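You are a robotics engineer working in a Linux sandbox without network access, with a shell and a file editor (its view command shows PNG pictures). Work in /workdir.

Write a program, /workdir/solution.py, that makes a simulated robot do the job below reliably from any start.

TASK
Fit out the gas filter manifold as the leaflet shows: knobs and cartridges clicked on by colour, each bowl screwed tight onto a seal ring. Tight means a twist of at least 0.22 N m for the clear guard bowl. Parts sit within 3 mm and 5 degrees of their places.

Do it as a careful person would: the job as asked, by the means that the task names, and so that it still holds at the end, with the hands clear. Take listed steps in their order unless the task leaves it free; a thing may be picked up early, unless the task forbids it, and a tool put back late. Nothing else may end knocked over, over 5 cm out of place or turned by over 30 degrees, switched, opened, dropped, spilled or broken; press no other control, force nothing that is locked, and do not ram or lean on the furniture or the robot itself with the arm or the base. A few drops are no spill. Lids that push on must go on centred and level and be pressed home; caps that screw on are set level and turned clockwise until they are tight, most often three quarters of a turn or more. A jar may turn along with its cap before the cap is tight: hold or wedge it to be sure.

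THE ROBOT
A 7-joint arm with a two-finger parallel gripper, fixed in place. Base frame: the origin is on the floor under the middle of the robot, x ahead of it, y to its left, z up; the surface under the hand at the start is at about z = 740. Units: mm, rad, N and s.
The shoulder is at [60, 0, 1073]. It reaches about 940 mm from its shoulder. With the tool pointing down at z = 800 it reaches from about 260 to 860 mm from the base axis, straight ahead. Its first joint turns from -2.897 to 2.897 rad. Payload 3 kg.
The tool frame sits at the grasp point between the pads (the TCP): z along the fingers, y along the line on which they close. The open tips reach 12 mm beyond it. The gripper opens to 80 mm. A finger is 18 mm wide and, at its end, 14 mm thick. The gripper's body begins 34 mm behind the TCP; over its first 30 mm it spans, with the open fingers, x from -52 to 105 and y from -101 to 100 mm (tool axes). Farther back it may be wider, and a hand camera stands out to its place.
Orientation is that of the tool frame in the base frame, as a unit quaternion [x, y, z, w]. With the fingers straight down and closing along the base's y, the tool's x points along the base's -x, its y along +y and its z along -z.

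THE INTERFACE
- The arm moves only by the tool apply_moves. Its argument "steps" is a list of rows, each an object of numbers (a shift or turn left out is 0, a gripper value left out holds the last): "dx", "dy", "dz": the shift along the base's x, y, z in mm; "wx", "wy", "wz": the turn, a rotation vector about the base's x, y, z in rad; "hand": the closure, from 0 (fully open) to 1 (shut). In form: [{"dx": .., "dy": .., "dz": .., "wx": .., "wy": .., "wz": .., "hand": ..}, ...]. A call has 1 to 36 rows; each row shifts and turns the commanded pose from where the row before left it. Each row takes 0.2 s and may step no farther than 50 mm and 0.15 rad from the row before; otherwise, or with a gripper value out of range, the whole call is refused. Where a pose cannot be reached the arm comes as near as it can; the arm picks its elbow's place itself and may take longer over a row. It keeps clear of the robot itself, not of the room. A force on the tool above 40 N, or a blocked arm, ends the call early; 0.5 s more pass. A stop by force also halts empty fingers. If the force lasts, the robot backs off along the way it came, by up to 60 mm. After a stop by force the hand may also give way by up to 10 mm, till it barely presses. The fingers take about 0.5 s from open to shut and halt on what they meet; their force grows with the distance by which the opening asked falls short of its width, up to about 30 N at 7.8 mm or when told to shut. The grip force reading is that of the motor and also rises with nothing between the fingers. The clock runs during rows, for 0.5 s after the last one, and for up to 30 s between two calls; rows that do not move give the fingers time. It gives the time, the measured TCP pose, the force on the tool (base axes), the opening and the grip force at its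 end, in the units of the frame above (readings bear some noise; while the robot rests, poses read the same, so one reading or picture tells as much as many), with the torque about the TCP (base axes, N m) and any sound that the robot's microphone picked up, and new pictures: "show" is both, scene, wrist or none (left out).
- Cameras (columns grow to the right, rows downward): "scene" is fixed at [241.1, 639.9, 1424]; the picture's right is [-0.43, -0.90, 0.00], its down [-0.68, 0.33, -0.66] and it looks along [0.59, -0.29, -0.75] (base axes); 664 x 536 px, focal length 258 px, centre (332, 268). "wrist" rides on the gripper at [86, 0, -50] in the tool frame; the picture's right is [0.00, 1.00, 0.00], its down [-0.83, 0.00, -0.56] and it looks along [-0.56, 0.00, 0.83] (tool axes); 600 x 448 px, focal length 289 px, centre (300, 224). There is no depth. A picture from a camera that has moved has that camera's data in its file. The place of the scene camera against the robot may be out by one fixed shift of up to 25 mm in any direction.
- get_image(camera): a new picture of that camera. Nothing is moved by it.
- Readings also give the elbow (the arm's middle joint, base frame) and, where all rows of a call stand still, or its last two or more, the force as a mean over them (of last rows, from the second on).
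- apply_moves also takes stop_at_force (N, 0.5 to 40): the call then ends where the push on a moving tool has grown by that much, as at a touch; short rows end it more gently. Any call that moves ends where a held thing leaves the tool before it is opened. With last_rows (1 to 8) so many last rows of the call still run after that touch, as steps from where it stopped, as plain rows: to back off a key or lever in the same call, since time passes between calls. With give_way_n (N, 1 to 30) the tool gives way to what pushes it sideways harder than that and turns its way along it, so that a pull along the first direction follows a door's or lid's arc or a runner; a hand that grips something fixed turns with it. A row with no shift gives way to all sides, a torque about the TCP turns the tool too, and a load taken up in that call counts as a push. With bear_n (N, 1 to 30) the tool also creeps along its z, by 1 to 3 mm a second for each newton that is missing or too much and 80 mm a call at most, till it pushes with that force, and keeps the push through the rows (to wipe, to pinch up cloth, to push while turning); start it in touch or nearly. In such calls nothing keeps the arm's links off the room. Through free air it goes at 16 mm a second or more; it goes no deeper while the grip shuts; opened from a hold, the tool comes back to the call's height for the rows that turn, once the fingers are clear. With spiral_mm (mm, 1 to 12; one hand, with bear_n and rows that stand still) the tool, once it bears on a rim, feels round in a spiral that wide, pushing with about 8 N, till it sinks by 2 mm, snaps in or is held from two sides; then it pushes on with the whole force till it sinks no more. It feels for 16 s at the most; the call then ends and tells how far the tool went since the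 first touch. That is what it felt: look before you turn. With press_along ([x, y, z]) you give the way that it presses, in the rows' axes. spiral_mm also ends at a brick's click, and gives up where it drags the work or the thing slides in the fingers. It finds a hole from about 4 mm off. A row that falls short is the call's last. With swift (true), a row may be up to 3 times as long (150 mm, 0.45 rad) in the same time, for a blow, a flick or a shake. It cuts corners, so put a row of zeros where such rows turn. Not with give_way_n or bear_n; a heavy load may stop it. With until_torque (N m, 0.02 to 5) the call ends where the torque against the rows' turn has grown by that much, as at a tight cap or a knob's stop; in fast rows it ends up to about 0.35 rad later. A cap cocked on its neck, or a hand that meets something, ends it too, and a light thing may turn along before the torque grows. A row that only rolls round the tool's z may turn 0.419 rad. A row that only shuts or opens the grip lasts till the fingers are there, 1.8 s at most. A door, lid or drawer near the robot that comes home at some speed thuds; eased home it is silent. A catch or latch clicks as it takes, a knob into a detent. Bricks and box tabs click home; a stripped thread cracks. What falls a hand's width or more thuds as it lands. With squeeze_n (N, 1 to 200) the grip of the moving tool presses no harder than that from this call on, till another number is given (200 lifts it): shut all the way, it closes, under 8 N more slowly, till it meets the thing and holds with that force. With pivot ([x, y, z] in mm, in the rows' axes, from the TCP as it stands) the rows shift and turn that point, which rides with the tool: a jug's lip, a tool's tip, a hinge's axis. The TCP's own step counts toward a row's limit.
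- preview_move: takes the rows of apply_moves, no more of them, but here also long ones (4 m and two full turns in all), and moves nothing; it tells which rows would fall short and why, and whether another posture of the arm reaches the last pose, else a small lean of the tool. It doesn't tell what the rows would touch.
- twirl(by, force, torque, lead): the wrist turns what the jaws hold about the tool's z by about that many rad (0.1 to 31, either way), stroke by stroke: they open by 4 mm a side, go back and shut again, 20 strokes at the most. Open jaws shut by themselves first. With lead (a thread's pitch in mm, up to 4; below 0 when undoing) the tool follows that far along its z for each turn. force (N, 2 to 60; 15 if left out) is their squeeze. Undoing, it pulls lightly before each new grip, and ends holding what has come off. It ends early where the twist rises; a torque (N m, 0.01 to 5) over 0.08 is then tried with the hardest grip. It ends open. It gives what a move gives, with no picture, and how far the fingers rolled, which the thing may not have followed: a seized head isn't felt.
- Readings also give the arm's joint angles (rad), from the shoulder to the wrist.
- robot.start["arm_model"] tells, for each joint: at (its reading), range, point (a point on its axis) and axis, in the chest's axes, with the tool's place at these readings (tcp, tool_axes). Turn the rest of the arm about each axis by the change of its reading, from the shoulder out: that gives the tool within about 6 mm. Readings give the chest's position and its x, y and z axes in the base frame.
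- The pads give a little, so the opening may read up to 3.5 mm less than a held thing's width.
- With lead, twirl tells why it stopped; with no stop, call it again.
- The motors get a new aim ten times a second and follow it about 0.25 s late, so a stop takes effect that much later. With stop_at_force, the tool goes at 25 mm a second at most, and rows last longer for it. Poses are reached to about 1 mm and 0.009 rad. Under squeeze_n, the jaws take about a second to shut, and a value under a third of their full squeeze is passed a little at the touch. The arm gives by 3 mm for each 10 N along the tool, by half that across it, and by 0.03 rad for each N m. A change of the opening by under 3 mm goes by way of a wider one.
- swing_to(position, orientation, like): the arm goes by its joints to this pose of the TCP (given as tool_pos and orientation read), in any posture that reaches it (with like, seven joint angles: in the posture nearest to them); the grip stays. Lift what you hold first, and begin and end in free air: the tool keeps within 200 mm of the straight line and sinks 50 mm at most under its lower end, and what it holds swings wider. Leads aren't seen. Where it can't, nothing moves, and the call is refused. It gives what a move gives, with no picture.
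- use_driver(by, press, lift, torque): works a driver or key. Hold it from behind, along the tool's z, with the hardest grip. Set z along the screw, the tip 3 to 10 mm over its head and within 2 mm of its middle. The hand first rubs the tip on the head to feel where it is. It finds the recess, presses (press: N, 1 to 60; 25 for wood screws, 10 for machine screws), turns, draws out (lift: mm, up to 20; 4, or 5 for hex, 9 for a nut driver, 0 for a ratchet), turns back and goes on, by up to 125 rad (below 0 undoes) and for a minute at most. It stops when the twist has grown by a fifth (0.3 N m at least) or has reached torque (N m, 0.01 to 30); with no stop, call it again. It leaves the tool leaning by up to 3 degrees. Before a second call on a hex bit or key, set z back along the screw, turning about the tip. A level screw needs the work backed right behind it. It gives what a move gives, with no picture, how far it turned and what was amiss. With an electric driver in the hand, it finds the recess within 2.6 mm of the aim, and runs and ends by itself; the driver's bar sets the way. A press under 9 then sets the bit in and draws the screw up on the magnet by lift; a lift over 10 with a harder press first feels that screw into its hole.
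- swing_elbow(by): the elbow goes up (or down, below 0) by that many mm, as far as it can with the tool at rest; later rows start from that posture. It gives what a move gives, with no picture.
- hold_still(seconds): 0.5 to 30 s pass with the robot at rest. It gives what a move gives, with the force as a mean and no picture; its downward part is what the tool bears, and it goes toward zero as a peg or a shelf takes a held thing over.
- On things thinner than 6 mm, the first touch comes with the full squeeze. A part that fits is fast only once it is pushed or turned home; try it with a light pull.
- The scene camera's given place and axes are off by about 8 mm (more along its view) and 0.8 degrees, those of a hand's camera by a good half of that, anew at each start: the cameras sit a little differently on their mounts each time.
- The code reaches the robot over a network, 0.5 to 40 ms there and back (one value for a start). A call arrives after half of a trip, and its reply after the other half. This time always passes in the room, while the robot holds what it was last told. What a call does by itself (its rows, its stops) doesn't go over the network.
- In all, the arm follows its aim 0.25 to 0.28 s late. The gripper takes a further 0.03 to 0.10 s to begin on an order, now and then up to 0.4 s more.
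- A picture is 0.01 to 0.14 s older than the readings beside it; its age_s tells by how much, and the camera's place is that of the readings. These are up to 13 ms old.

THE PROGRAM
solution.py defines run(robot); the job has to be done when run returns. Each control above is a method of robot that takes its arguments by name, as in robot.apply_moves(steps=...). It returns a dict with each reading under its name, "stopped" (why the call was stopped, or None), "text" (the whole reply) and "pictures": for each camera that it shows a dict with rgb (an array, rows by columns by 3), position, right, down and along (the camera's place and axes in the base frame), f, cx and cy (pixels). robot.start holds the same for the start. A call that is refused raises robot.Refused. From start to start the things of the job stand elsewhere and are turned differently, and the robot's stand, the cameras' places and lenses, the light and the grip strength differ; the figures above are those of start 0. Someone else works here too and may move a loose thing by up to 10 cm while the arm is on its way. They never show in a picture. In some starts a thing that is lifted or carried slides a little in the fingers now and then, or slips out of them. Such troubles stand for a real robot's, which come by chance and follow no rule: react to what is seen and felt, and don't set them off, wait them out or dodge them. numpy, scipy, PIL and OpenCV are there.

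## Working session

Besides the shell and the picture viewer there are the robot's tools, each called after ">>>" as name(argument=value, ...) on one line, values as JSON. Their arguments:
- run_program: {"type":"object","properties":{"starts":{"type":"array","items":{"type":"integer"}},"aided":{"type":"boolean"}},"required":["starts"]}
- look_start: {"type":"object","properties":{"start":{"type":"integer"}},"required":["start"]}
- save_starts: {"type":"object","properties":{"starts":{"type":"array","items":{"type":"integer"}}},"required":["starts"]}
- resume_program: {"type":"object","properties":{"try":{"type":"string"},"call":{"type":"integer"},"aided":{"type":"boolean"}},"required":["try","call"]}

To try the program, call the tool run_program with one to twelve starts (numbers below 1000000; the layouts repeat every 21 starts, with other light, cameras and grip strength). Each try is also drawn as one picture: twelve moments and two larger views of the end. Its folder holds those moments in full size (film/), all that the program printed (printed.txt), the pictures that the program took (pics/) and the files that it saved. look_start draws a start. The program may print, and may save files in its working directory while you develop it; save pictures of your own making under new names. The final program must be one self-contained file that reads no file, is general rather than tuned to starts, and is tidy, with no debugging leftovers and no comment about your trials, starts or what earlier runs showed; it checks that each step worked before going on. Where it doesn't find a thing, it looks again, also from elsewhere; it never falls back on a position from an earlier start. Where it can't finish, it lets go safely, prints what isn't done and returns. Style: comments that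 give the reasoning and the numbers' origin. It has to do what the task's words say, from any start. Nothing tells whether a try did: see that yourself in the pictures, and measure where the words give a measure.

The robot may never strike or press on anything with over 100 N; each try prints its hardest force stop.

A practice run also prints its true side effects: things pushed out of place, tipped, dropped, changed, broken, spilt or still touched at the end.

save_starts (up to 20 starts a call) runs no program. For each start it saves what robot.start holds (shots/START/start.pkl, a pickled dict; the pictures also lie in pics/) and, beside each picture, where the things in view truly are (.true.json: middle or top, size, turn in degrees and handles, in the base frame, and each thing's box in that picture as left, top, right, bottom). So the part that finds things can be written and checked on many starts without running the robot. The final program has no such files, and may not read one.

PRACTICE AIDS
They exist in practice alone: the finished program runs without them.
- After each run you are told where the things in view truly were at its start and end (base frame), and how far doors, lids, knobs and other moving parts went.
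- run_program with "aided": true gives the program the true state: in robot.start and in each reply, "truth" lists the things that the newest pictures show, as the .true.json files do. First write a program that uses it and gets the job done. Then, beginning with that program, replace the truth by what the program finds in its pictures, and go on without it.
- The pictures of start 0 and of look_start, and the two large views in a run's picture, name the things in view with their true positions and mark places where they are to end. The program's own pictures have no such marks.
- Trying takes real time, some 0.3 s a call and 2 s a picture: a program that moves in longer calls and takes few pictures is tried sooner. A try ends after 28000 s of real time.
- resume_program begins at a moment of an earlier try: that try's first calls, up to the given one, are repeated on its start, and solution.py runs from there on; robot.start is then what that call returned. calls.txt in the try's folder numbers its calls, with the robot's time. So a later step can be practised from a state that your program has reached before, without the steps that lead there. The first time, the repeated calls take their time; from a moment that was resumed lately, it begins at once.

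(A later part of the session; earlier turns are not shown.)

View /tmp/end_a.png

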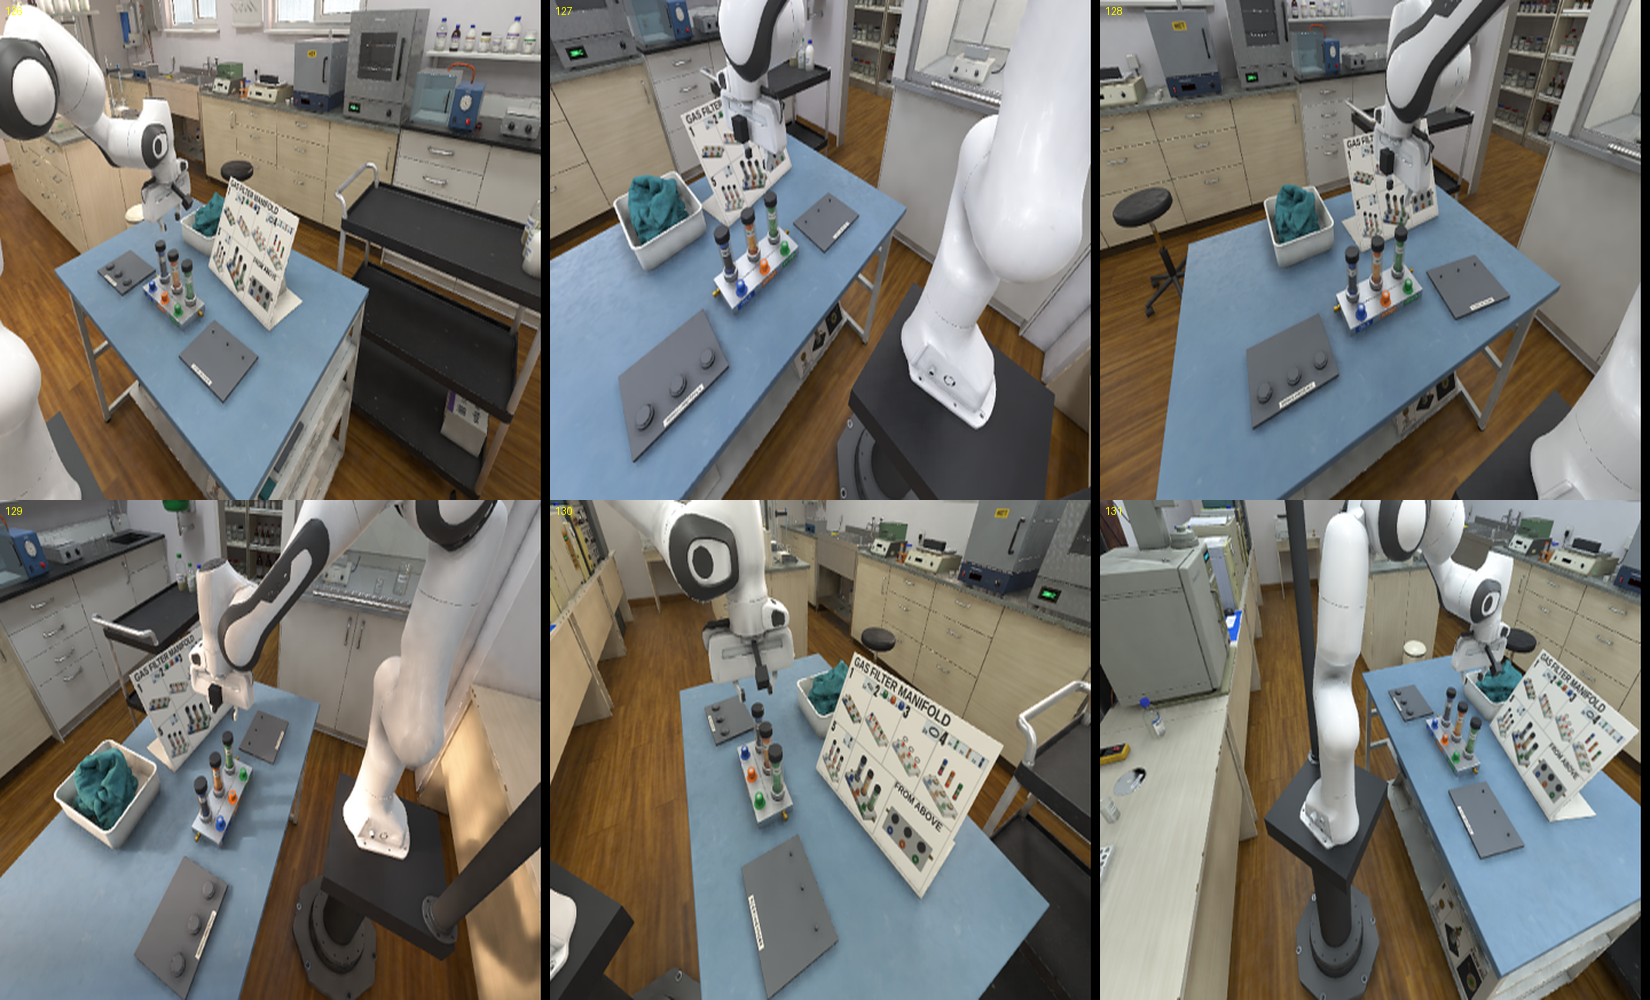

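View /tmp/end_b.png

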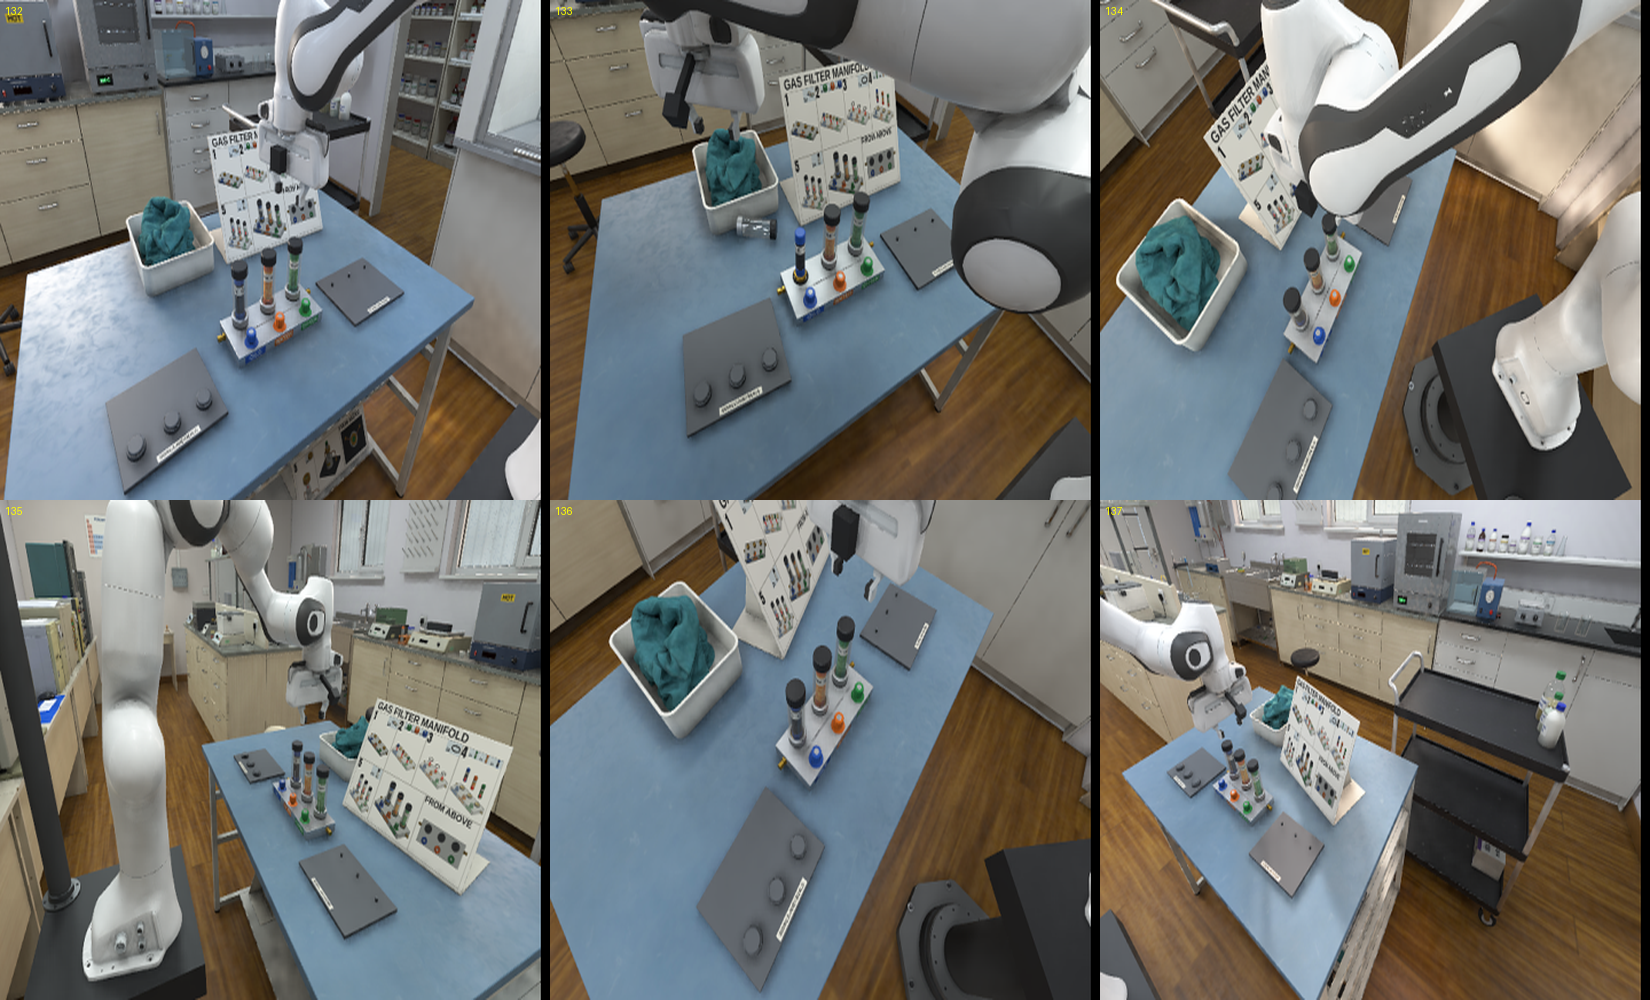

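```bash
cd /workdir && cat src/6_scene.py && cat lib.py replay.py t_rep.py dev_spy.py
```

```text
# ---------------------------------------------------------------------------
# What is where on the table
# ---------------------------------------------------------------------------

# The least likeness, from three sides or more, that tells a part from its look-alikes: an empty
# pedestal or a board's dark edge from a ring, a coloured disc from a knob. Long parts hide one another more.
PLAIN = {"knob": 0.65, "ring": 0.62, "cartridge": 0.5, "bowl": 0.5}


def distance_to(mask, plan):
    return cv2.distanceTransform(np.uint8(~mask), cv2.DIST_L2, 5) * plan.cell


class Scene:
    """The manifold, the boards and the parts, and a height map of all that the hand could hit."""

    def __init__(self, manifold_, random):
        self.manifold, self.random = manifold_, random
        self.plan = Plan(manifold_.p, 760, 2)
        self.boards, self.parts = [], []
        self.failures = []             # hand poses that did not work out
        self.table = self.bare = None  # the cells of the table top, and those with nothing on them
        self.heaps = TABLE + 130       # heights of other things; till they are mapped, a bowl may stand anywhere
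        self.into_heap = None          # how far each cell lies inside such a thing

    def others(self, part):
        return [other for other in self.parts if other is not part]

    def loose(self):
        return [part for part in self.parts if not part.seat]

    def free_seats(self, kind):
        """The places, by colour and in the manifold's frame, that still lack a part of this kind."""
        seats = {colour: (SEATS[kind][0], y, SEATS[kind][1]) for colour, y in STATIONS.items()}
        return {colour: seat for colour, seat in seats.items() if all(part.seat != seat for part in self.parts)}

    def move_fitted(self):
        """Fitted parts go along with the manifold."""
        for part in self.parts:
            if part.seat:
                part.p, part.R = self.manifold.at(*part.seat), self.manifold.R

    def in_the_way(self, part):
        """On the manifold, or lying so near its ports that the palm will not pass the fitted cartridges."""
        spine = part.p + np.outer([0, 0.5, 1], part.shape.length * part.axis)
        x, y, _ = ((spine - self.manifold.p) @ self.manifold.R).T
        over = (np.abs(x) < 58 + part.shape.radius) & (np.abs(y) < 135 + part.shape.radius)
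        return over.any() or (not part.standing and np.hypot(x[1] - PORT_ROW, max(abs(y[1]) - 88, 0)) < 150)

    def likeness(self, thing, views):
        return likeness(thing.shape, thing.p[None], thing.R[None], views, 2.5, self.others(thing))[0]

    def seems_reversed(self, part, views):
        """A knob or cartridge has much the same outline either way up; its white dot or label tells."""
        if not part.shape.colour:
            return False
        p, R = np.array([part.p, part.at(0, 0, part.shape.length)]), np.array([part.R, part.R @ DOWN])
        held, reversed_ = likeness(part.shape, p, R, views, 2.5, self.others(part))
        return reversed_ > held + 0.06

    def is_home(self, part, views):
        """Whether the pictures show a part at its seat, and not short of it."""
        others = [other for other in self.others(part) if not other.seat or norm((other.p - part.p)[:2]) > 5]
        if part.shape.kind != "ring":
            # An empty seat has a likeness of up to 0.23; a part, if it is allowed its slight lean, of 0.53 or more.
            R = turn(grid([0, -0.04, 0.04], [0, -0.04, 0.04], [0])) @ part.R
            low, home, high = (likeness(part.shape, np.tile(part.p + z * UP, (len(R), 1)), R, views, 2, others).max()
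                               for z in (-SHORT, 0, SHORT))
            return home > max(low, high, 0.42)
        # A ring's boss hides its far side. So its near side must be black, and no spot
        # over the boss's rim black from all sides, as it is where the ring has caught.
        sides = yawed(np.arange(24) * np.pi / 12)[:, 0]
        seat = part.p + 19.3 * sides + 2.5 * UP
        over = np.concatenate([part.p + radius * sides + z * UP for radius, z in grid([14, 16, 18], [13, 15])])
        near = []
        for view in views:
            hidden = np.any([other.hides(seat, view.eye) for other in others], 0)
            near += list(view.black(seat)[view.sees(seat) & ~hidden & (sides @ unit(view.eye - part.p) > 0.15)])
        caught = np.all([view.black(over) | ~view.sees(over) for view in views], 0)
        return len(near) > 8 and np.mean(near) > 0.75 and caught.sum() < 6

    def map_table(self, views):
        """Finds the boards, the table's extent, and whatever else stands on it."""
        plan = self.plan
        bare = np.sort([view.on_plane(view.bare * view.open, plan, TABLE) for view in views], 0)
        bare = ndimage.binary_opening(bare[-1] / 2 + bare[-2] / 2 > 110, plan.disc(4))
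        patches, _ = ndimage.label(bare)
        bare = patches == 1 + np.argmax(np.bincount(patches[bare] - 1))
        hull = cv2.convexHull(np.argwhere(bare)[:, ::-1].astype(np.int32))
        self.table = cv2.fillConvexPoly(np.zeros(bare.shape, np.uint8), hull, 1) > 0
        self.boards = self.find_boards(views, self.table & ~bare)
        known = self.ground() > TABLE
        # Anything wider than a part is a heap: the leaflet, a tub. A heap is taken as 85 mm
        # high at its edge (a tub's wall) and as steep as the leaflet, up to the leaflet's top.
        strange = self.table & ~bare & (distance_to(known, plan) > 6)
        heaps = distance_to(distance_to(~strange, plan) > 32, plan) < 34
        self.into_heap = distance_to(self.table & ~heaps, plan) * heaps
        self.heaps = TABLE + heaps * np.minimum(85 + 2 * self.into_heap, 275)
        self.bare = bare

    def find_boards(self, views, covered):
        """The two wide, dark patches; the one beyond the manifold's blue end carries the rings."""
        plan = self.plan
        dark, count = sum(view.on_plane(np.float32(np.dstack([
            (view.maps[SHADES.index("black")] > FULL * 1.2) & view.open, view.open])), plan, TABLE + 10)
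            for view in views).transpose(2, 0, 1)
        patch = cv2.blur(np.float32(covered & (dark > 0.5 * count)), (int(170 / plan.cell),) * 2)
        shape, boards = board(0, 0, 0), []
        while len(boards) < 2 and patch.max() > 0.4:
            cell = np.unravel_index(cv2.GaussianBlur(patch, (0, 0), 10).argmax(), patch.shape)
            patch[norm(np.indices(patch.shape).T - cell).T * plan.cell < 220] = 0
            seed = np.r_[plan.points(np.array(cell)), TABLE]
            near = sorted(views, key=lambda view: norm(view.eye - seed))[:5]
            R = np.tile(yawed(span(-1.5, 1.5, 0.06)) @ self.manifold.R, (12, 1, 1))
            p = seed + self.random.normal(size=(len(R), 3)) * [8, 8, 0]
            _, p, R = climb(lambda p, R, reach: likeness(shape, p, R, near, 2 * reach),
                            p, R, np.zeros(3), [8, 8, 0, 0, 0, 0.05], self.random)
            with_rings = (p - self.manifold.p) @ self.manifold.R[:, 1] > 0
            boards.append(Thing(board(-38, 20, 18) if with_rings else board(42, 3, 19), p, R))
            fit(boards[-1], near, leeway([5, 5, 0], [0, 0, 0.03]))
        return boards

    def taken(self, point):
        return any(part.covers(point, 5) for part in self.parts)

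    def fallen_on_seats(self, shape, views):
        """Yields parts that have dropped onto their own seats, where they blend in with what is under them."""
        for colour, seat in self.free_seats(shape.kind).items():
            for rise in (0,) if shape.kind == "ring" else (0, SHORT) if shape.colour == colour else ():
                part = Thing(shape, self.manifold.at(*seat) + rise * UP, self.manifold.R, None if rise else seat)
                part.standing, near = True, nearest_views(part.p, views)[:4]
                if len(near) > 2 and not self.taken(part.middle) and self.is_home(part, near):
                    yield part

    def find_parts(self, shape, count, views):
        """Adds up to so many parts of a shape, the plainest first."""
        for part in list(self.fallen_on_seats(shape, views))[:count]:
            self.parts.append(part)
            count -= 1
        plan = Plan(self.manifold.p, 700, 5)
        cells = self.plan.cells(plan.points(np.indices((plan.size,) * 2).transpose(1, 2, 0)))
        floor = np.where(self.table & (self.into_heap < 25), self.ground(), np.inf)[cells]
        size = {"ring": 39, "bowl": 30}.get(shape.kind, 20)
        heights = TABLE + np.arange(2, 140 if shape.length > 50 else 70, plan.cell)
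        found = []
        for seed in seeds(views, shape.colour or "black", plan, heights, size, floor, hollow=shape.kind == "ring"):
            plain = [part for value, part in found if value > 0.7]
            if len(plain) >= count or len(found) > count + 7:
                break
            if not self.taken(seed) and not any(part.covers(seed, 5) for part in plain):
                found.append(search_part(shape, seed, views, self.random))
        for value, part in sorted(found, key=lambda pair: -pair[0]):
            if count and value > 0.55 and not self.taken(part.middle):
                self.refine(part, views)
                seeing = nearest_views(part.middle, views)
                if len(seeing) > 2 and self.likeness(part, seeing) > PLAIN[shape.kind]:
                    self.parts.append(part)
                    count -= 1

    def refine(self, part, views):
        """Fits a loose part to the pictures that show it. One that stands takes the height of its support."""
        shape, others = part.shape, self.others(part)
        views = [view for view in views if view.sees(part.middle)] or views
        if part.standing:
            foot = part.p + (shape.radius - 3) * yawed(span(0, 6, 0.3))[:, 0]
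            support = np.sort(self.ground()[self.plan.cells(foot)])[-6]  # the highest level under a quarter of its rim
            if abs(part.p[2] - support) > 4:
                fit(part, views, leeway(3, 0), others)
            if abs(part.p[2] - support) <= 4:
                part.p[2] = support
            else:  # on the manifold it may hang on a stem, a nipple or a thread; elsewhere it leans on something
                part.standing = self.in_the_way(part)
        if part.standing:
            fit(part, views, leeway([3, 3, 0], 0), others)
        else:
            fit(part, views, leeway(3, min(0.2, 6 / shape.length)), others, UP * shape.length / 2)
            part.p[2] += max(TABLE - 1.5 - lowest(shape, part.p, part.axis), 0)  # a bowl's cap is 1.5 thinner

    def ground(self):
        return self.relief([self.manifold, *self.boards])

    def relief(self, things):
        """Height map of the things."""
        heights = np.full((self.plan.size,) * 2, TABLE, np.float32)
        for thing in things:
            for x, half_x, half_y, top in thing.shape.slabs:
                points = grid(x + span(-half_x, half_x, 1.3), span(-half_y, half_y, 1.3), [top])
                points = thing.p + points @ thing.R.T
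                np.maximum.at(heights, self.plan.cells(points), points[:, 2])
            for x, y, low, high, radius in thing.shape.drums:
                points = thing.p + ([x, y, 0] + drum_skin(low, high, radius, 1.3)) @ thing.R.T
                np.maximum.at(heights, self.plan.cells(points), points[:, 2])
        return heights


# dev: loads src into one namespace
import glob
exec(compile(''.join(open(f).read() for f in sorted(glob.glob('/workdir/src/[0-9]*.py'))),'/workdir/_all.py','exec'))
open('/workdir/_all.py','w').write(''.join(open(f).read() for f in sorted(glob.glob('/workdir/src/[0-9]*.py'))))
from data import logs,load
from sheet import sheet
import time,sys,pickle
np.set_printoptions(precision=2,suppress=True,linewidth=200)
class FakeArm:
    def __init__(s,o): s.p=np.array(o['tool_pos'],float); s.R=Rotation.from_quat(o['orientation']).as_matrix(); s.width=o['gripper_width']
def mkview(o,mount): return View(o['pictures']['wrist'],FakeArm(o),mount)
def overlay(view,things,zoom=1,centre=None,half=None):
    im=view.rgb.copy(); im[~view.open]=im[~view.open]//2+np.uint8([60,0,60])
    x0=y0=0
    if centre is not None:
        c=view.project(centre); x0=int(np.clip(c[0]-half,0,600-2*half)); y0=int(np.clip(c[1]-half,0,448-2*half)); im=im[y0:y0+2*half,x0:x0+2*half]
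    im=cv2.resize(im,None,fx=zoom,fy=zoom,interpolation=cv2.INTER_CUBIC)
    for t in things:
        P,N,S=t.shape.outline(t.p[None],t.R[None],view.eye)
        for u in view.project(P[0][S[0]]):
            u=(u-[x0,y0]+.5)*zoom-.5
            if abs(u).max()<5000: cv2.circle(im,tuple(np.int32(np.round(u*16))),int(16*(0.7 if zoom<2 else 1.3)),(255,255,0) if t.shape.kind!='manifold' else (255,0,255),-1,cv2.LINE_AA,4)
    return im[::-1,::-1]
MK={'knob':lambda c:knob(c),'cartridge':lambda c:cartridge(c),'bowl':lambda c:bowl(),'ring':lambda c:ring(),'manifold':lambda c:manifold()}
def unsnap(name):
    D=pickle.load(open(f'/workdir/v/snap_{name}.pkl','rb'))
    def th(t):
        shape=MK[t['kind']](t['colour']) if t['kind']!='board' else board(t['drums'][0][0],t['drums'][0][4],t['drums'][0][3])
        q=Thing(shape,t['p'],t['R'],t['seat']); q.standing=t['standing']; return q
    S=Scene(th(D['manifold']),np.random.default_rng(0)); S.plan.corner=D['corner']; S.boards=[th(b) for b in D['boards']]; S.parts=[th(q) for q in D['parts']]; S.failures=D['failures']
    for k,v in D['maps'].items(): setattr(S,k,v)
    return S,D['mount']
# dev: replay(rundir, upto) re-runs the program on the logged replies; returns its namespace (ns['JOB'] is the Job)
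import pickle,glob,os,sys,numpy as np
from PIL import Image
class Stop(BaseException): pass
def load_log(d):
    L=pickle.load(open(d+'/log.pkl','rb')); fs=iter(sorted(glob.glob(d+'/pics/*_wrist.png'),key=lambda f:int(os.path.basename(f).split('_')[0])))
    for n,k,r in L:
        if isinstance(r,dict) and 'wrist' in r['pictures']: r['pictures']['wrist']['file']=next(fs)
    return L
def rich(r):
    r=dict(r)
    if 'wrist' in r['pictures']:
        p=dict(r['pictures']['wrist']); p['rgb']=np.array(Image.open(p['file']).convert('RGB')); r['pictures']={'wrist':p}
    return r
class Fake:
    class Refused(Exception): pass
    def __init__(s,L,upto): s.L,s.i,s.upto=L,0,upto; s.start=rich(L[0][2])
    def __getattr__(s,name):
        def call(**k):
            s.i+=1
            if s.i>s.upto or s.i>=len(s.L): raise Stop
            n,_,r=s.L[s.i]
            if n!=name: print('DIVERGED at',s.i,n,name); raise Stop
            if isinstance(r,str): raise s.Refused(r)
            return rich(r)
        return call
def replay(d,upto,own=True,echo=True,patch=''):
    src=open(d+'/solution.py').read() if own else ''.join(open(f).read() for f in sorted(glob.glob('/workdir/src/[0-9]*.py'))+['/workdir/dev_spy.py'])
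    open('/workdir/_replay.py','w').write(src)
    ns={}; exec(compile(src,'/workdir/_replay.py','exec'),ns); exec(patch,ns); ns['STATE']['echo']=True
    if not echo: ns['_print']=lambda *a:None
    ns['wrap'](ns['Job'],'run',before=lambda j:ns.update(JOB=j))
    try: ns['run'](Fake(load_log(d),upto))
    except Stop: pass
    return ns
# dev: replays runs with the current src; prints the notes near the end
import sys
from replay import *
for a in sys.argv[1:]:
    d,n,k=(a.split(':')+['8'])[:3]
    ns=replay('runs/'+d,int(n),own=False,echo=False); print('==',d); print('\n'.join(l[:200] for l in ns['NOTES'][-int(k):]),flush=True)


# ---- development logging ----
import pickle, traceback, time
LOG=[]; NOTES=[]; STATE={'truth':None,'t':0,'n':0}
def strip(r):
    r=dict(r); r['pictures']={k:{a:b for a,b in v.items() if a!='rgb'} for k,v in r.get('pictures',{}).items()}; return r
def say(*a):
    line=f"[{STATE['n']:4d} {STATE['t']:6.0f}] "+' '.join(str(np.round(x,1).tolist()) if isinstance(x,np.ndarray) else f'{x:.2f}' if isinstance(x,float) else str(x) for x in a)
    NOTES.append(line)
    if STATE.get('echo'): _print(line)
_print=print
def print(*a):
    say('PRINT',*a)
    if not STATE.get('echo') and str(a[0]).startswith(('Giving','Done')): _print(*a)
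class Spy:
    def __init__(s,robot): s.r=robot; s.start=robot.start; s.Refused=robot.Refused; LOG.append(('start',{},strip(robot.start)))
    def __getattr__(s,name):
        def call(**k):
            try: r=getattr(s.r,name)(**k)
            except s.r.Refused as e:
                LOG.append((name,k,str(e))); say('REFUSED',name,str(e)[:200]); raise
            LOG.append((name,k,strip(r))); STATE['n']=len(LOG)-1; STATE['t']=r.get('t',STATE['t']); STATE['w']=r.get('gripper_width',STATE.get('w'))
            if r.get('pictures') and 'truth' in r: STATE['truth']=r['truth']
            if r.get('heard'): say('heard',r['heard'])
            if r.get('stopped') and name!='preview_move': say('stop',name,r['stopped'][:70],np.array(r['contact_force']),'z',float(r['tool_pos'][2]))
            if name=='twirl': say('twirl',r.get('fingers rolled'),r.get('strokes'),np.array(r['tool_pos']),r['ft_torque'])
            if name=='swing_to': say('swing')
            if 'would fall short' in r: say('short',str(r['would fall short'])[:150])
            return r
        return call
def truth_of(q):
    c=[t for t in STATE['truth'] or [] if t['name'].endswith(q.shape.kind) and (q.shape.colour is None or t['name'].startswith(q.shape.colour))]
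    if not c: return ['(no truth)'] if STATE['truth'] else []
    mid=q.middle if q.shape.kind!='manifold' else q.at(0,0,24)
    t=min(c,key=lambda t:norm(mid-t['centre']))
    return ['err',mid-t['centre'],'tilt',round(float(np.degrees(np.arccos(np.clip(q.axis[2],-1,1)))),1),'/',t['tilt']]
def wrap(cls,name,before=None,after=None):
    f=getattr(cls,name)
    def g(s,*a,**k):
        if before: before(s,*a,**k)
        r=f(s,*a,**k)
        if after: after(s,r,*a,**k)
        return r
    setattr(cls,name,g)
def pol(j,p,R):
    o=j.arm.model.polar(p,R); return f"R{o[1]:.0f} out{-o[4]:.1f} sd{o[3]:.1f} roll{o[5]:.1f}"
def mf(j,p): return np.round((p-j.scene.manifold.p)@j.scene.manifold.R)
wrap(Job,'survey',after=lambda j,r:say('SURVEY',len(j.scene.parts),'mount',j.mount[:3],j.mount[3:]*1000,[f'{q}:{np.degrees(np.arccos(np.clip(q.axis[2],-1,1))):.0f}' for q in j.scene.parts if not q.standing]))
wrap(Job,'pick',before=lambda j,q,g,R:say('PICK',q,mf(j,q.middle),'slant',round(np.degrees(np.arctan2(-g.axis[0],-g.axis[2]))),g.p,pol(j,q.p-R@g.p,R)),
     after=lambda j,r,q,g,R:say(' gripped w',float(j.arm.width),'grip',j.grip.p))
wrap(Job,'hunt',before=lambda j,p:say('HUNT',mf(j,p),[str(Thing(s,0,0)) for s,c in j.missing()]),after=lambda j,r,p:say(' found',j.scene.parts[-1],mf(j,j.scene.parts[-1].middle),j.scene.parts[-1].standing,*truth_of(j.scene.parts[-1]),'missing',len(j.missing())))
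wrap(Scene,'likeness',after=lambda s,r,q,v:say('  like',q,float(r),*truth_of(q)))
wrap(Planner,'choose_goal',after=lambda s,r,g,seat:say('GOAL',r[0],np.round((r[1].middle-s.scene.manifold.p)@s.scene.manifold.R),round(float(np.degrees(np.arccos(np.clip(r[1].axis[2],-1,1)))))))
_hold=search_hold
def search_hold(g,arm,v):
    m0,a0=g.middle,g.axis; r=_hold(g,arm,v); q=Thing(g.shape,arm.p+arm.R@g.p,arm.R@g.R)
    say('  held',q,'w',float(STATE['w']),'slide',float((arm.R@(g.middle-m0))[2]),*(['ASKEW',arm.R@(g.middle-m0),round(float(np.degrees(angle_between(a0,g.axis))))] if r else []),*truth_of(q)); return r
wrap(Job,'measure_manifold',before=lambda j,v:STATE.update(m=j.scene.manifold.p.copy(),shares=[]),after=lambda j,r,v:say('  manifold moved',j.scene.manifold.p-STATE['m'],'share',np.round(np.array(STATE['shares'])*100),*truth_of(j.scene.manifold)[:2]))
wrap(Job,'seat_part',before=lambda j,s:say('  insert miss',j.arm.p+j.arm.R@j.grip.p-s.p-(SEATS[s.shape.kind][2]+5)*UP),after=lambda j,r,s:say('SEATED',Thing(s.shape,0,0)))
wrap(Job,'press',after=lambda j,r,s,*a:say('  above',float(j.above(s)),'tips',float(j.arm.tips-s.p[2])))
wrap(Job,'feel',before=lambda j:say('FEEL'))
_fit=fit
def fit(*a,**k):
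    z=a[0].p[2]; r=_fit(*a,**k)
    if len(r): STATE.setdefault('shares',[]).append(r[-1]); STATE['last']=('share',float(r[-1]),'dz',float(a[0].p[2]-z))
    if k.get('mount') is not None: say('calibration shares',np.round(r*100))
    return r
_like=likeness
def likeness(shape,p,R,views,reach,others=()):
    r=_like(shape,p,R,views,reach,others)
    if len(p)==2: say('  flip',shape.kind,len(views),'home',float(r[0]),'short',float(r[1:].max()),*truth_of(Thing(shape,p[0],R[0])))
    if len(p)==9 and reach==2: STATE.setdefault('hs',[]).append(round(float(r.max()),2))
    return r
wrap(Scene,'is_home',before=lambda s,q,v:STATE.update(hs=[]),after=lambda s,r,q,v:(r or q in s.parts) and say('INSPECT',q.shape.kind,len(v),r,STATE['hs'],*truth_of(q)))
_run=run
def run(robot):
    t0=time.time()
    try: _run(Spy(robot))
    except Exception:
        say(traceback.format_exc()); _print(traceback.format_exc().strip().splitlines()[-1][:150])
    say('END real',time.time()-t0)
    if not STATE.get('echo'):
        pickle.dump(LOG,open('log.pkl','wb')); open('notes.txt','w').write('\n'.join(NOTES)+'\n')
```

```bash
cd /workdir && cat src/4_shapes.py | sed -n 1,130p; cat t_plan.py; wc -l runs/024_start133/calls.txt; ls runs/024_start133/pics | wc -l; ls runs/024_start133/pics | head -8; grep -n "left the tool" runs/024_start133/calls.txt | cut -c1-300; head -c 1200 runs/024_start133/calls.txt
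```

```text
# ---------------------------------------------------------------------------
# The things, as measured in close pictures and with the fingers
# ---------------------------------------------------------------------------

STATIONS = {"green": -88.0, "orange": 0.0, "blue": 88.0}  # along the manifold's y
STEM_ROW, PORT_ROW = -36.0, 25.0                          # along its x, away from the robot
DECK = 26.0                                               # the height of its body

# For each kind of part, in the leaflet's order: its row, the height of its underside when it is
# home, and how far above that it first has to pass over its stem, boss or nipple.
SEATS = {"knob": (STEM_ROW, DECK + 6, 10), "ring": (PORT_ROW, DECK, 12),
         "cartridge": (PORT_ROW, DECK + 12, 10), "bowl": (PORT_ROW, DECK + 4, 8)}
SHORT = 6.0  # how far above home a part rests before it is clicked on or screwed down


class Shape:
    """The edges by which a thing shows in a picture, and the solids that it fills.

    Its frame stands in the middle of its underside. Each edge point lies on a level circle,
    at an angle that may depend on where the eye is: so one list gives the outline of a
    drum from any side. A straight edge is a row of circles without radius.
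    """

    def __init__(self, kind, colour=None):
        self.kind, self.colour = kind, colour
        self.marks, self.drums, self.slabs = [], [], []

    def mark(self, shade, centre, radius, angle, spread=0, follows=0, upright=0, axial=0, face=0, sign=1, erect=0):
        """Edge points at angle + spread * (angle to the silhouette) + follows * (angle to the eye).

        upright: the edge runs along the axis. axial: it bounds the shade at its top (1) or bottom (-1).
        face: it shows only from above (1) or below (-1). erect: only while the thing stands (1) or lies (-1).
        sign: the shade is inside the circle (1), outside it (-1), or on it with no edge there (0).
        """
        columns = (*centre, radius, angle, spread, follows, upright, axial, face, sign, erect, SHADES.index(shade))
        self.marks = np.array([*self.marks, *np.stack(np.broadcast_arrays(*np.atleast_1d(*columns)), 1)])

    def circle(self, shade, height, radius, count, at=(0, 0), **options):
        self.mark(shade, (*at, height), radius, np.arange(count) * 2 * np.pi / count, **options)

    def band(self, shade, low, high, radius, count, free=(), at=(0, 0), **options):
        """The outline of a drum; free lists its ends (-1, 1) that no other drum covers."""
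        along = (np.arange(count) + 0.5) / count * 2 - 1
        for end, height in ((-1, low), (1, high)):
            centre = (*at, height)
            self.mark(shade, centre, radius, 0, along, follows=1, axial=end, face=-end * (end in free), **options)
            if end in free:
                self.mark(shade, centre, radius, np.pi * (1 + along), -along, follows=1, face=end, **options)
        for height in span(low, high, max(6, (high - low) / 8))[1:-1]:
            self.mark(shade, (*at, height), radius, 0, [-1, 1], follows=1, upright=1, **options)

    def rectangle(self, shade, height, half_x, half_y):
        for side in (0, 1):
            sign, along = 1 - 2 * side, np.linspace(-0.92, 0.92, 12)
            self.mark(shade, (sign * half_x, along * half_y, height), 0, side * np.pi)
            self.mark(shade, (along[::2] * half_x, sign * half_y, height), 0, sign * np.pi / 2)
        self.slabs.append((0, half_x, half_y, height))

    def outline(self, p, R, eye):
        """For rows of poses: edge points, their outward normals square to the sight, and which show."""
        centres = self.marks[:, :3]
        radius, angle, spread, follows, upright, axial, face, sign, _, _ = self.marks[:, 3:].T
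        to_eye = np.einsum("kj,kji->ki", eye - p, R)[:, None] - centres
        distance = np.maximum(norm(to_eye[..., :2]), 1e-6)
        angle = (angle + spread * np.arccos(np.minimum(radius / distance, 1))
                 + follows * np.arctan2(to_eye[..., 1], to_eye[..., 0]))
        cos, sin, zero = np.cos(angle), np.sin(angle), np.zeros_like(angle)
        radial = np.stack([cos, sin, zero], -1)
        tangent = np.where(upright[:, None] > 0, UP, np.stack([-sin, cos, zero], -1))
        normals = unit(np.cross(tangent, to_eye - radius[:, None] * radial))
        outward = np.where(axial != 0, axial * normals[..., 2], sign * np.sum(normals * radial, -1))
        shown = (face * to_eye[..., 2] >= 0) & ((distance > 1.3 * radius) | (upright + np.abs(axial) == 0))
        back = R.transpose(0, 2, 1)
        points = p[:, None] + (centres + radius[:, None] * radial) @ back
        return points, np.sign(outward)[..., None] * normals @ back, shown & self.suits(R)

    def suits(self, R):
        """Which marks belong to each row's posture."""
        return np.outer(np.abs(R[:, 2, 2]) - 0.75, self.marks[:, -2]) >= 0

    def usual(self, R):
        """The marks that show from above: the measure against which a pose's edges are counted."""
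        return self.suits(R) & (self.marks[:, -4] >= 0)

    @property
    def shades(self):
        return self.marks[:, -1].astype(int)

    def round(self, length, radius):
        """Declares the shape a part: one drum round its axis."""
        self.length, self.radius = length, radius
        self.drums.append((0, 0, 0, length, radius))
        return self


def knob(colour):
    shape = Shape("knob", colour)
    shape.band(colour, 0, 16.5, 12, 9, free=(-1, 1))
    shape.circle("white", 17, 6, 12, face=1)
    return shape.round(17, 12.5)


def cartridge(colour):
    shape = Shape("cartridge", colour)
    shape.band(colour, 0, 16, 13, 7, free=(-1,))
    shape.band(colour, 78, 95, 13, 7, free=(1,))
    shape.band("white", 56, 73, 12.4, 5)
    for height in (8, 87):
        shape.circle(colour, height, 4, 4, sign=0)
    return shape.round(95, 13)


def ring():
    shape = Shape("ring")
    shape.band("black", 0, 4, 21.5, 12, free=(-1, 1))
    shape.circle("black", 4, 17, 20, face=1, sign=-1)
    shape.circle("black", 0, 17, 20, face=-1, sign=-1)
    return shape.round(4, 21.5)


def bowl():
    """The collar is a mirror: it shines only where it faces up."""
    shape = Shape("bowl")
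    shape.band("black", 101, 119, 21, 12, free=(-1, 1))
    shape.band("grey", 0, 14, 22.5, 6, free=(-1, 1), erect=1)
    for height, face in ((14, 1), (0, -1)):
        shape.circle("white", height, 22, 10, face=face, erect=1)
        shape.circle("white", height, 17.3, 10, face=face, sign=-1, erect=1)
    for height, end in ((14, 1), (0, -1)):
        shape.mark("white", (0, 0, height), 22.5, 0, span(-0.6, 0.6, 0.12), follows=1, axial=end, erect=-1)
from lib import *
cal=pickle.load(open('cal.pkl','rb'))
def scene(k):
    d=pickle.load(open(f'v/scene{k}.pkl','rb')); mount,p,R=cal[k]
    S=Scene(Thing(manifold(),p,R),np.random.default_rng(0))
    for a in('table','into_heap','heaps','bare'): setattr(S,a,d[a])
    S.boards=[Thing(board(a,b,c),p,R) for a,b,c,p,R in d['boards']]
    for a,c,p,R in pickle.load(open(f'v/parts{k}.pkl','rb')):
        if a=='board': continue
        t=Thing({'knob':knob,'cartridge':cartridge}[a](c) if c else {'bowl':bowl,'ring':ring}[a](),p,R)
        if t.axis[2]>0.97: t.standing=True; t.R=np.eye(3); t.p[2]=758 if a=='ring' else t.p[2]
        S.parts.append(t)
    return S,Kinematics(d['start'])
SEAT={'knob':(STEM_ROW,DECK+6),'ring':(PORT_ROW,DECK),'cartridge':(PORT_ROW,DECK+12),'bowl':(PORT_ROW,DECK+4)}
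def desc(K,p,R):
    po=K.polar(p,R); q,s=K.solve(p[None],R[None])
    return f"R{po[1]:.0f} out{-po[4]:.1f} sd{po[3]:.1f} roll{po[5]:.1f} s{s[0]:.1f}"

if __name__=='__main__':
  for k in map(int,sys.argv[1:]):
    S,K=scene(k); t0=time.time(); out=[]
    def move(q,seat):
        P=Planner(S,K,q); g=P.choose_grip(seat)
        if g is None: return None
        grip,R=g; name,goal,R2=P.choose_goal(grip,seat if q.standing else None)
        sl=np.degrees(np.arctan2(-grip.axis[0],-grip.axis[2])); h=-grip.p[0]/grip.axis[0] if abs(grip.axis[0])>.01 else grip.p[2]
        if name!='seat' or abs(sl)>1:
            l=(goal.middle-S.manifold.p)@S.manifold.R
            out.append(f"   {'' if seat else 'ASIDE '}{q} sl{sl:.0f} h{h:.0f} [{desc(K,q.p-R@grip.p,R)}] -> {name} {np.degrees(np.arccos(goal.axis[2])):.0f} ({l[0]:.0f},{l[1]:.0f}) [{desc(K,goal.p-R2@grip.p,R2)}]")
        q.p,q.R,q.standing=goal.p,goal.R,name!='lay'
        if name=='stand': q.R=np.eye(3); q.p[2]=TABLE
        q.fitted=name=='seat'
        return name
    for q in S.parts:
        if not q.standing and min(norm(q.middle-S.manifold.at(24,y,26)) for y in (-88,0,88))<150: move(q,None)
    for kind in SEAT:
        free=list(STATIONS)
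        for it in range(12):
            todo=sorted([q for q in S.parts if q.shape.kind==kind and not q.fitted],key=lambda q:(not q.standing,norm(q.p-K.shoulder)))
            if not todo: break
            for q in todo:
                c=q.shape.colour or free[0]
                r=move(q,Thing(q.shape,S.manifold.at(SEAT[kind][0],STATIONS[c],SEAT[kind][1]),S.manifold.R))
                if r=='seat': free.remove(c)
                if r: break
            else:
                for o in sorted([o for o in S.others(todo[0]) if not o.fitted],key=lambda o:norm(o.middle-todo[0].middle)-o.middle[2]):
                    if norm(o.middle-todo[0].middle)<170 and move(o,None): break
        else: out.append(f'   !! {kind} loops')
    print(k,round(time.time()-t0),'s'); print('\n'.join(out),flush=True)
1236 runs/024_start133/calls.txt
634
000_scene.json
000_scene.png
000_wrist.json
000_wrist.png
002_wrist.json
002_wrist.png
006_wrist.json
006_wrist.png
1 0.8 s apply_moves
2 1.5 s apply_moves
3 3.1 s preview_move
4 5.1 s apply_moves
5 5.9 s apply_moves
6 6.2 s preview_move
7 8.8 s apply_moves
8 9.6 s apply_moves
9 9.8 s preview_move
10 11.0 s apply_moves
11 11.8 s apply_moves
12 12.1 s preview_move
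13 16.5 s apply_moves
14 17.2 s apply_moves
15 17.5 s preview_move
16 18.7 s apply_moves
17 19.5 s apply_moves
18 19.9 s preview_move
19 20.7 s apply_moves
20 22.8 s apply_moves
21 23.6 s apply_moves
22 23.9 s preview_move
23 26.2 s apply_moves
24 27.0 s apply_moves
25 27.3 s preview_move
26 28.8 s apply_moves
27 29.6 s apply_moves
28 29.9 s preview_move
29 32.3 s apply_moves
30 33.2 s apply_moves
31 34.7 s swing_to
32 35.7 s apply_moves
33 36.4 s apply_moves
34 36.8 s preview_move
35 41.2 s apply_moves
36 42.0 s apply_moves
37 42.4 s preview_move
38 44.7 s apply_moves
39 45.5 s apply_moves
40 45.9 s preview_move
41 47.0 s apply_moves
42 47.8 s apply_moves
43 48.1 s preview_move
44 50.6 s apply_moves
45 51.3 s apply_moves
46 78.3 s preview_move
47 82.8 s apply_moves
48 84.3 s apply_moves
49 85.0 s apply_moves
50 86.3 s apply_moves
51 91.5 s apply_moves
52 92.2 s apply_moves
53 93.3 s apply_moves
54 96.0 s apply_moves
55 97.0 s apply_mov
```

```bash
cd /workdir && cat runs/024_start133/pics/006_wrist.json; echo; ls runs/024_start133/pics | grep wrist.png | sort -n | tr '\n' ' ' | sed 's/_wrist.png//g'; echo; ls shots | tr '\n' ' '; sed -n 1,148p src/3_view.py | grep -n "class \|def " ; sed -n '/^class View/,/def remount/p' src/3_view.py; sed -n 130,218p src/4_shapes.py
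```

```text
{"position": [448.8, 148.1, 1050.7], "right": [-0.3553, 0.9348, -0.0016], "down": [0.7961, 0.3034, 0.5237], "along": [0.49, 0.1848, -0.852], "f": 288.8, "cx": 300.0, "cy": 224.0, "age_s": 0.019}
000 002 006 009 013 017 020 025 028 032 039 043 046 050 053 059 063 073 076 089 091 103 106 120 123 126 131 133 149 153 156 159 163 166 169 172 177 181 195 198 206 209 212 215 220 223 235 237 245 248 251 254 259 261 273 277 279 289 293 296 299 303 306 315 317 328 332 335 338 342 344 353 355 373 376 385 388 407 409 417 419 437 440 443 446 451 453 461 464 476 478 488 491 506 508 517 520 529 532 535 538 542 544 553 557 579 582 594 597 600 603 606 609 612 615 619 621 635 638 647 663 666 670 673 676 679 682 686 689 692 695 698 702 705 708 711 717 720 723 726 729 732 736 739 742 745 749 752 755 758 761 764 768 771 774 777 780 783 786 789 792 795 799 802 805 808 815 818 821 824 827 830 834 837 840 843 846 849 852 855 858 861 865 868 871 874 877 880 884 887 890 893 897 900 903 906 912 915 918 921 924 927 931 934 937 940 943 946 949 952 956 959 963 966 969 972 975 978 981 984 987 990 994 997 1000 1003 1009 1012 1015 1018 1021 1024 1028 1031 1034 1038 1041 1044 1047 1050 1053 1056 1060 1063 1066 1069 1072 1075 1078 1081 1084 1087 1091 1094 1097 1100 1106 1109 1112 1116 1119 1122 1126 1129 1132 1135 1138 1141 1144 1147 1150 1153 1157 1160 1163 1166 1169 1172 1175 1178 1181 1184 1188 1191 1194 1197 1204 1207 1210 1213 1216 1219 1223 1226 1229 1232 1235 1238 1241 1244 1247 1250 1254 1257 1260 1263 1266 1269 1272 1275 1278 1281 1286 1289 1292 1295 
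0 1 10 11 12 13 14 15 16 17 18 19 2 20 21 22 23 24 25 3 4 5 6 7 8 9 9:def finger_boxes(opening):
18:def shade_maps(rgb):
46:class View:
49:    def __init__(self, picture, arm, mount):
59:    def remount(self, mount):
69:    def project(self, points):
73:    def pixels(self, points):
79:    def sees(self, points):
82:    def black(self, points):
86:    def on_plane(self, image, plan, height):
96:    def contrast(self, points, normals, shades, reach):
103:    def edges(self, points, normals, shades, reach):
111:        def read(image):
114:        def slope(values):
130:class Plan:
133:    def __init__(self, centre, reach, cell):
137:    def cells(self, points):
141:    def points(self, cells):
144:    def disc(self, radius):
class View:
    """One picture, with the camera's pose corrected by its mounting error."""

    def __init__(self, picture, arm, mount):
        self.rgb = np.array(picture["rgb"], np.uint8)
        self.maps, self.bare = shade_maps(self.rgb.astype(np.float32))
        self.f = picture["f"]
        self.centre = np.array([picture["cx"], picture["cy"]]) - 0.5  # pixel centres are whole numbers
        self.given_eye = np.array(picture["position"], float)
        self.given_axes = Rotation.from_matrix(np.array([picture[k] for k in ("right", "down", "along")]).T).as_matrix()
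        self.in_front = [arm.p + grid(*zip(*box)) @ arm.R.T for box in finger_boxes(arm.width)]
        self.remount(mount)

    def remount(self, mount):
        shape.mark("white", (0, 0, height), 22.5, 0, span(-0.6, 0.6, 0.12), follows=1, axial=end, erect=-1)
    for height in span(25, 90, 16):
        shape.mark("grey", (0, 0, height), 20, 0, [-1, 1], follows=1, upright=1, erect=-1)
    return shape.round(119, 22.5)


def manifold():
    shape = Shape("manifold")
    shape.rectangle("white", DECK, 57.3, 134.9)
    shape.slabs.append((PORT_ROW, 9, 165, 22))  # the gas fittings at its ends
    for colour, y in STATIONS.items():
        shape.circle(colour, DECK + 0.3, 17.8, 24, at=(STEM_ROW, y))
        shape.band("brass", DECK + 1, DECK + 12, 16.4, 6, free=(-1, 1), at=(PORT_ROW, y))
        shape.drums += [(STEM_ROW, y, DECK, DECK + 6, 8), (STEM_ROW, y, DECK, DECK + 16, 3),
                        (PORT_ROW, y, DECK, DECK + 12, 16.4), (PORT_ROW, y, DECK, DECK + 22, 4)]
    return shape


def board(row, radius, height):
    """A board with three studs in a row: cartridge pegs or ring pedestals."""
    shape = Shape("board")
    shape.rectangle("grey", 10, 85, 110)
    shape.drums += [(row, y, 10, height, radius) for y in (-74, 0, 74)]
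    return shape


class Thing:
    """A shape at the pose where it is believed to be."""

    def __init__(self, shape, p, R, seat=None):
        self.shape, self.p, self.R = shape, p, R
        self.standing = False  # squarely on a level support
        self.seat = seat       # once fitted: its place in the manifold's frame
        self.views = []        # close pictures that bear its pose out
        self.misses = 0        # tries in a row at its seat that failed

    def __str__(self):
        return " ".join(filter(None, (self.shape.colour, self.shape.kind)))

    @property
    def axis(self):
        return self.R[:, 2]

    @property
    def middle(self):
        return self.at(0, 0, self.shape.length / 2)

    def at(self, x, y, z):
        return self.p + self.R @ [x, y, z]

    def skin(self, step):
        return self.p + drum_skin(0, self.shape.length, self.shape.radius, step) @ self.R.T

    def outline(self, view, others):
        """Its edge points and their normals, and which of them the view has in sight past the other things."""
        points, normals, shown = (a[0] for a in self.shape.outline(self.p[None], self.R[None], view.eye))
        shown &= view.sees(points) & normals.any(1)
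        for other in others:
            shown &= ~other.hides(points, view.eye)
        return points, normals, shown

    def covers(self, points, margin):
        """Which points lie in a part, or within the margin of it."""
        local = (points - self.p) @ self.R
        return ((norm(local[..., :2]) < self.shape.radius + margin)
                & (np.abs(local[..., 2] - self.shape.length / 2) < self.shape.length / 2 + margin))

    def hides(self, points, eye):
        """Which points lie behind a part, seen from the eye."""
        rays = unit(points - eye)
        nearest = rays @ (self.middle - eye)
        depths = nearest[:, None] + span(-1, 1, 0.1) * np.hypot(self.shape.length / 2, self.shape.radius)
        in_front = depths < norm(points - eye)[:, None]
        return (self.covers(eye + rays[:, None] * depths[..., None], 1.5) & in_front).any(1)


def drum_skin(low, high, radius, step):
    """Points on the side and the ends of an upright drum."""
    angle, height = grid(span(0, 2 * np.pi, step / max(radius, 1)), span(low, high, step)).T
    ends = grid(span(-radius, radius, step), span(-radius, radius, step), [low, high])
    return np.r_[np.c_[radius * np.cos(angle), radius * np.sin(angle), height], ends[norm(ends[:, :2]) < radius]]


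def lowest(shape, p, axis):
    """Height of a part's lowest point, for rows of poses."""
    rise = axis[..., 2]
    return p[..., 2] + np.minimum(rise, 0) * shape.length - shape.radius * np.sqrt(np.maximum(1 - rise ** 2, 0))
```

>>> save_starts(starts=[133])

```text
shots/133: start.pkl, pics/000_scene.true.json, pics/000_wrist.true.json
```

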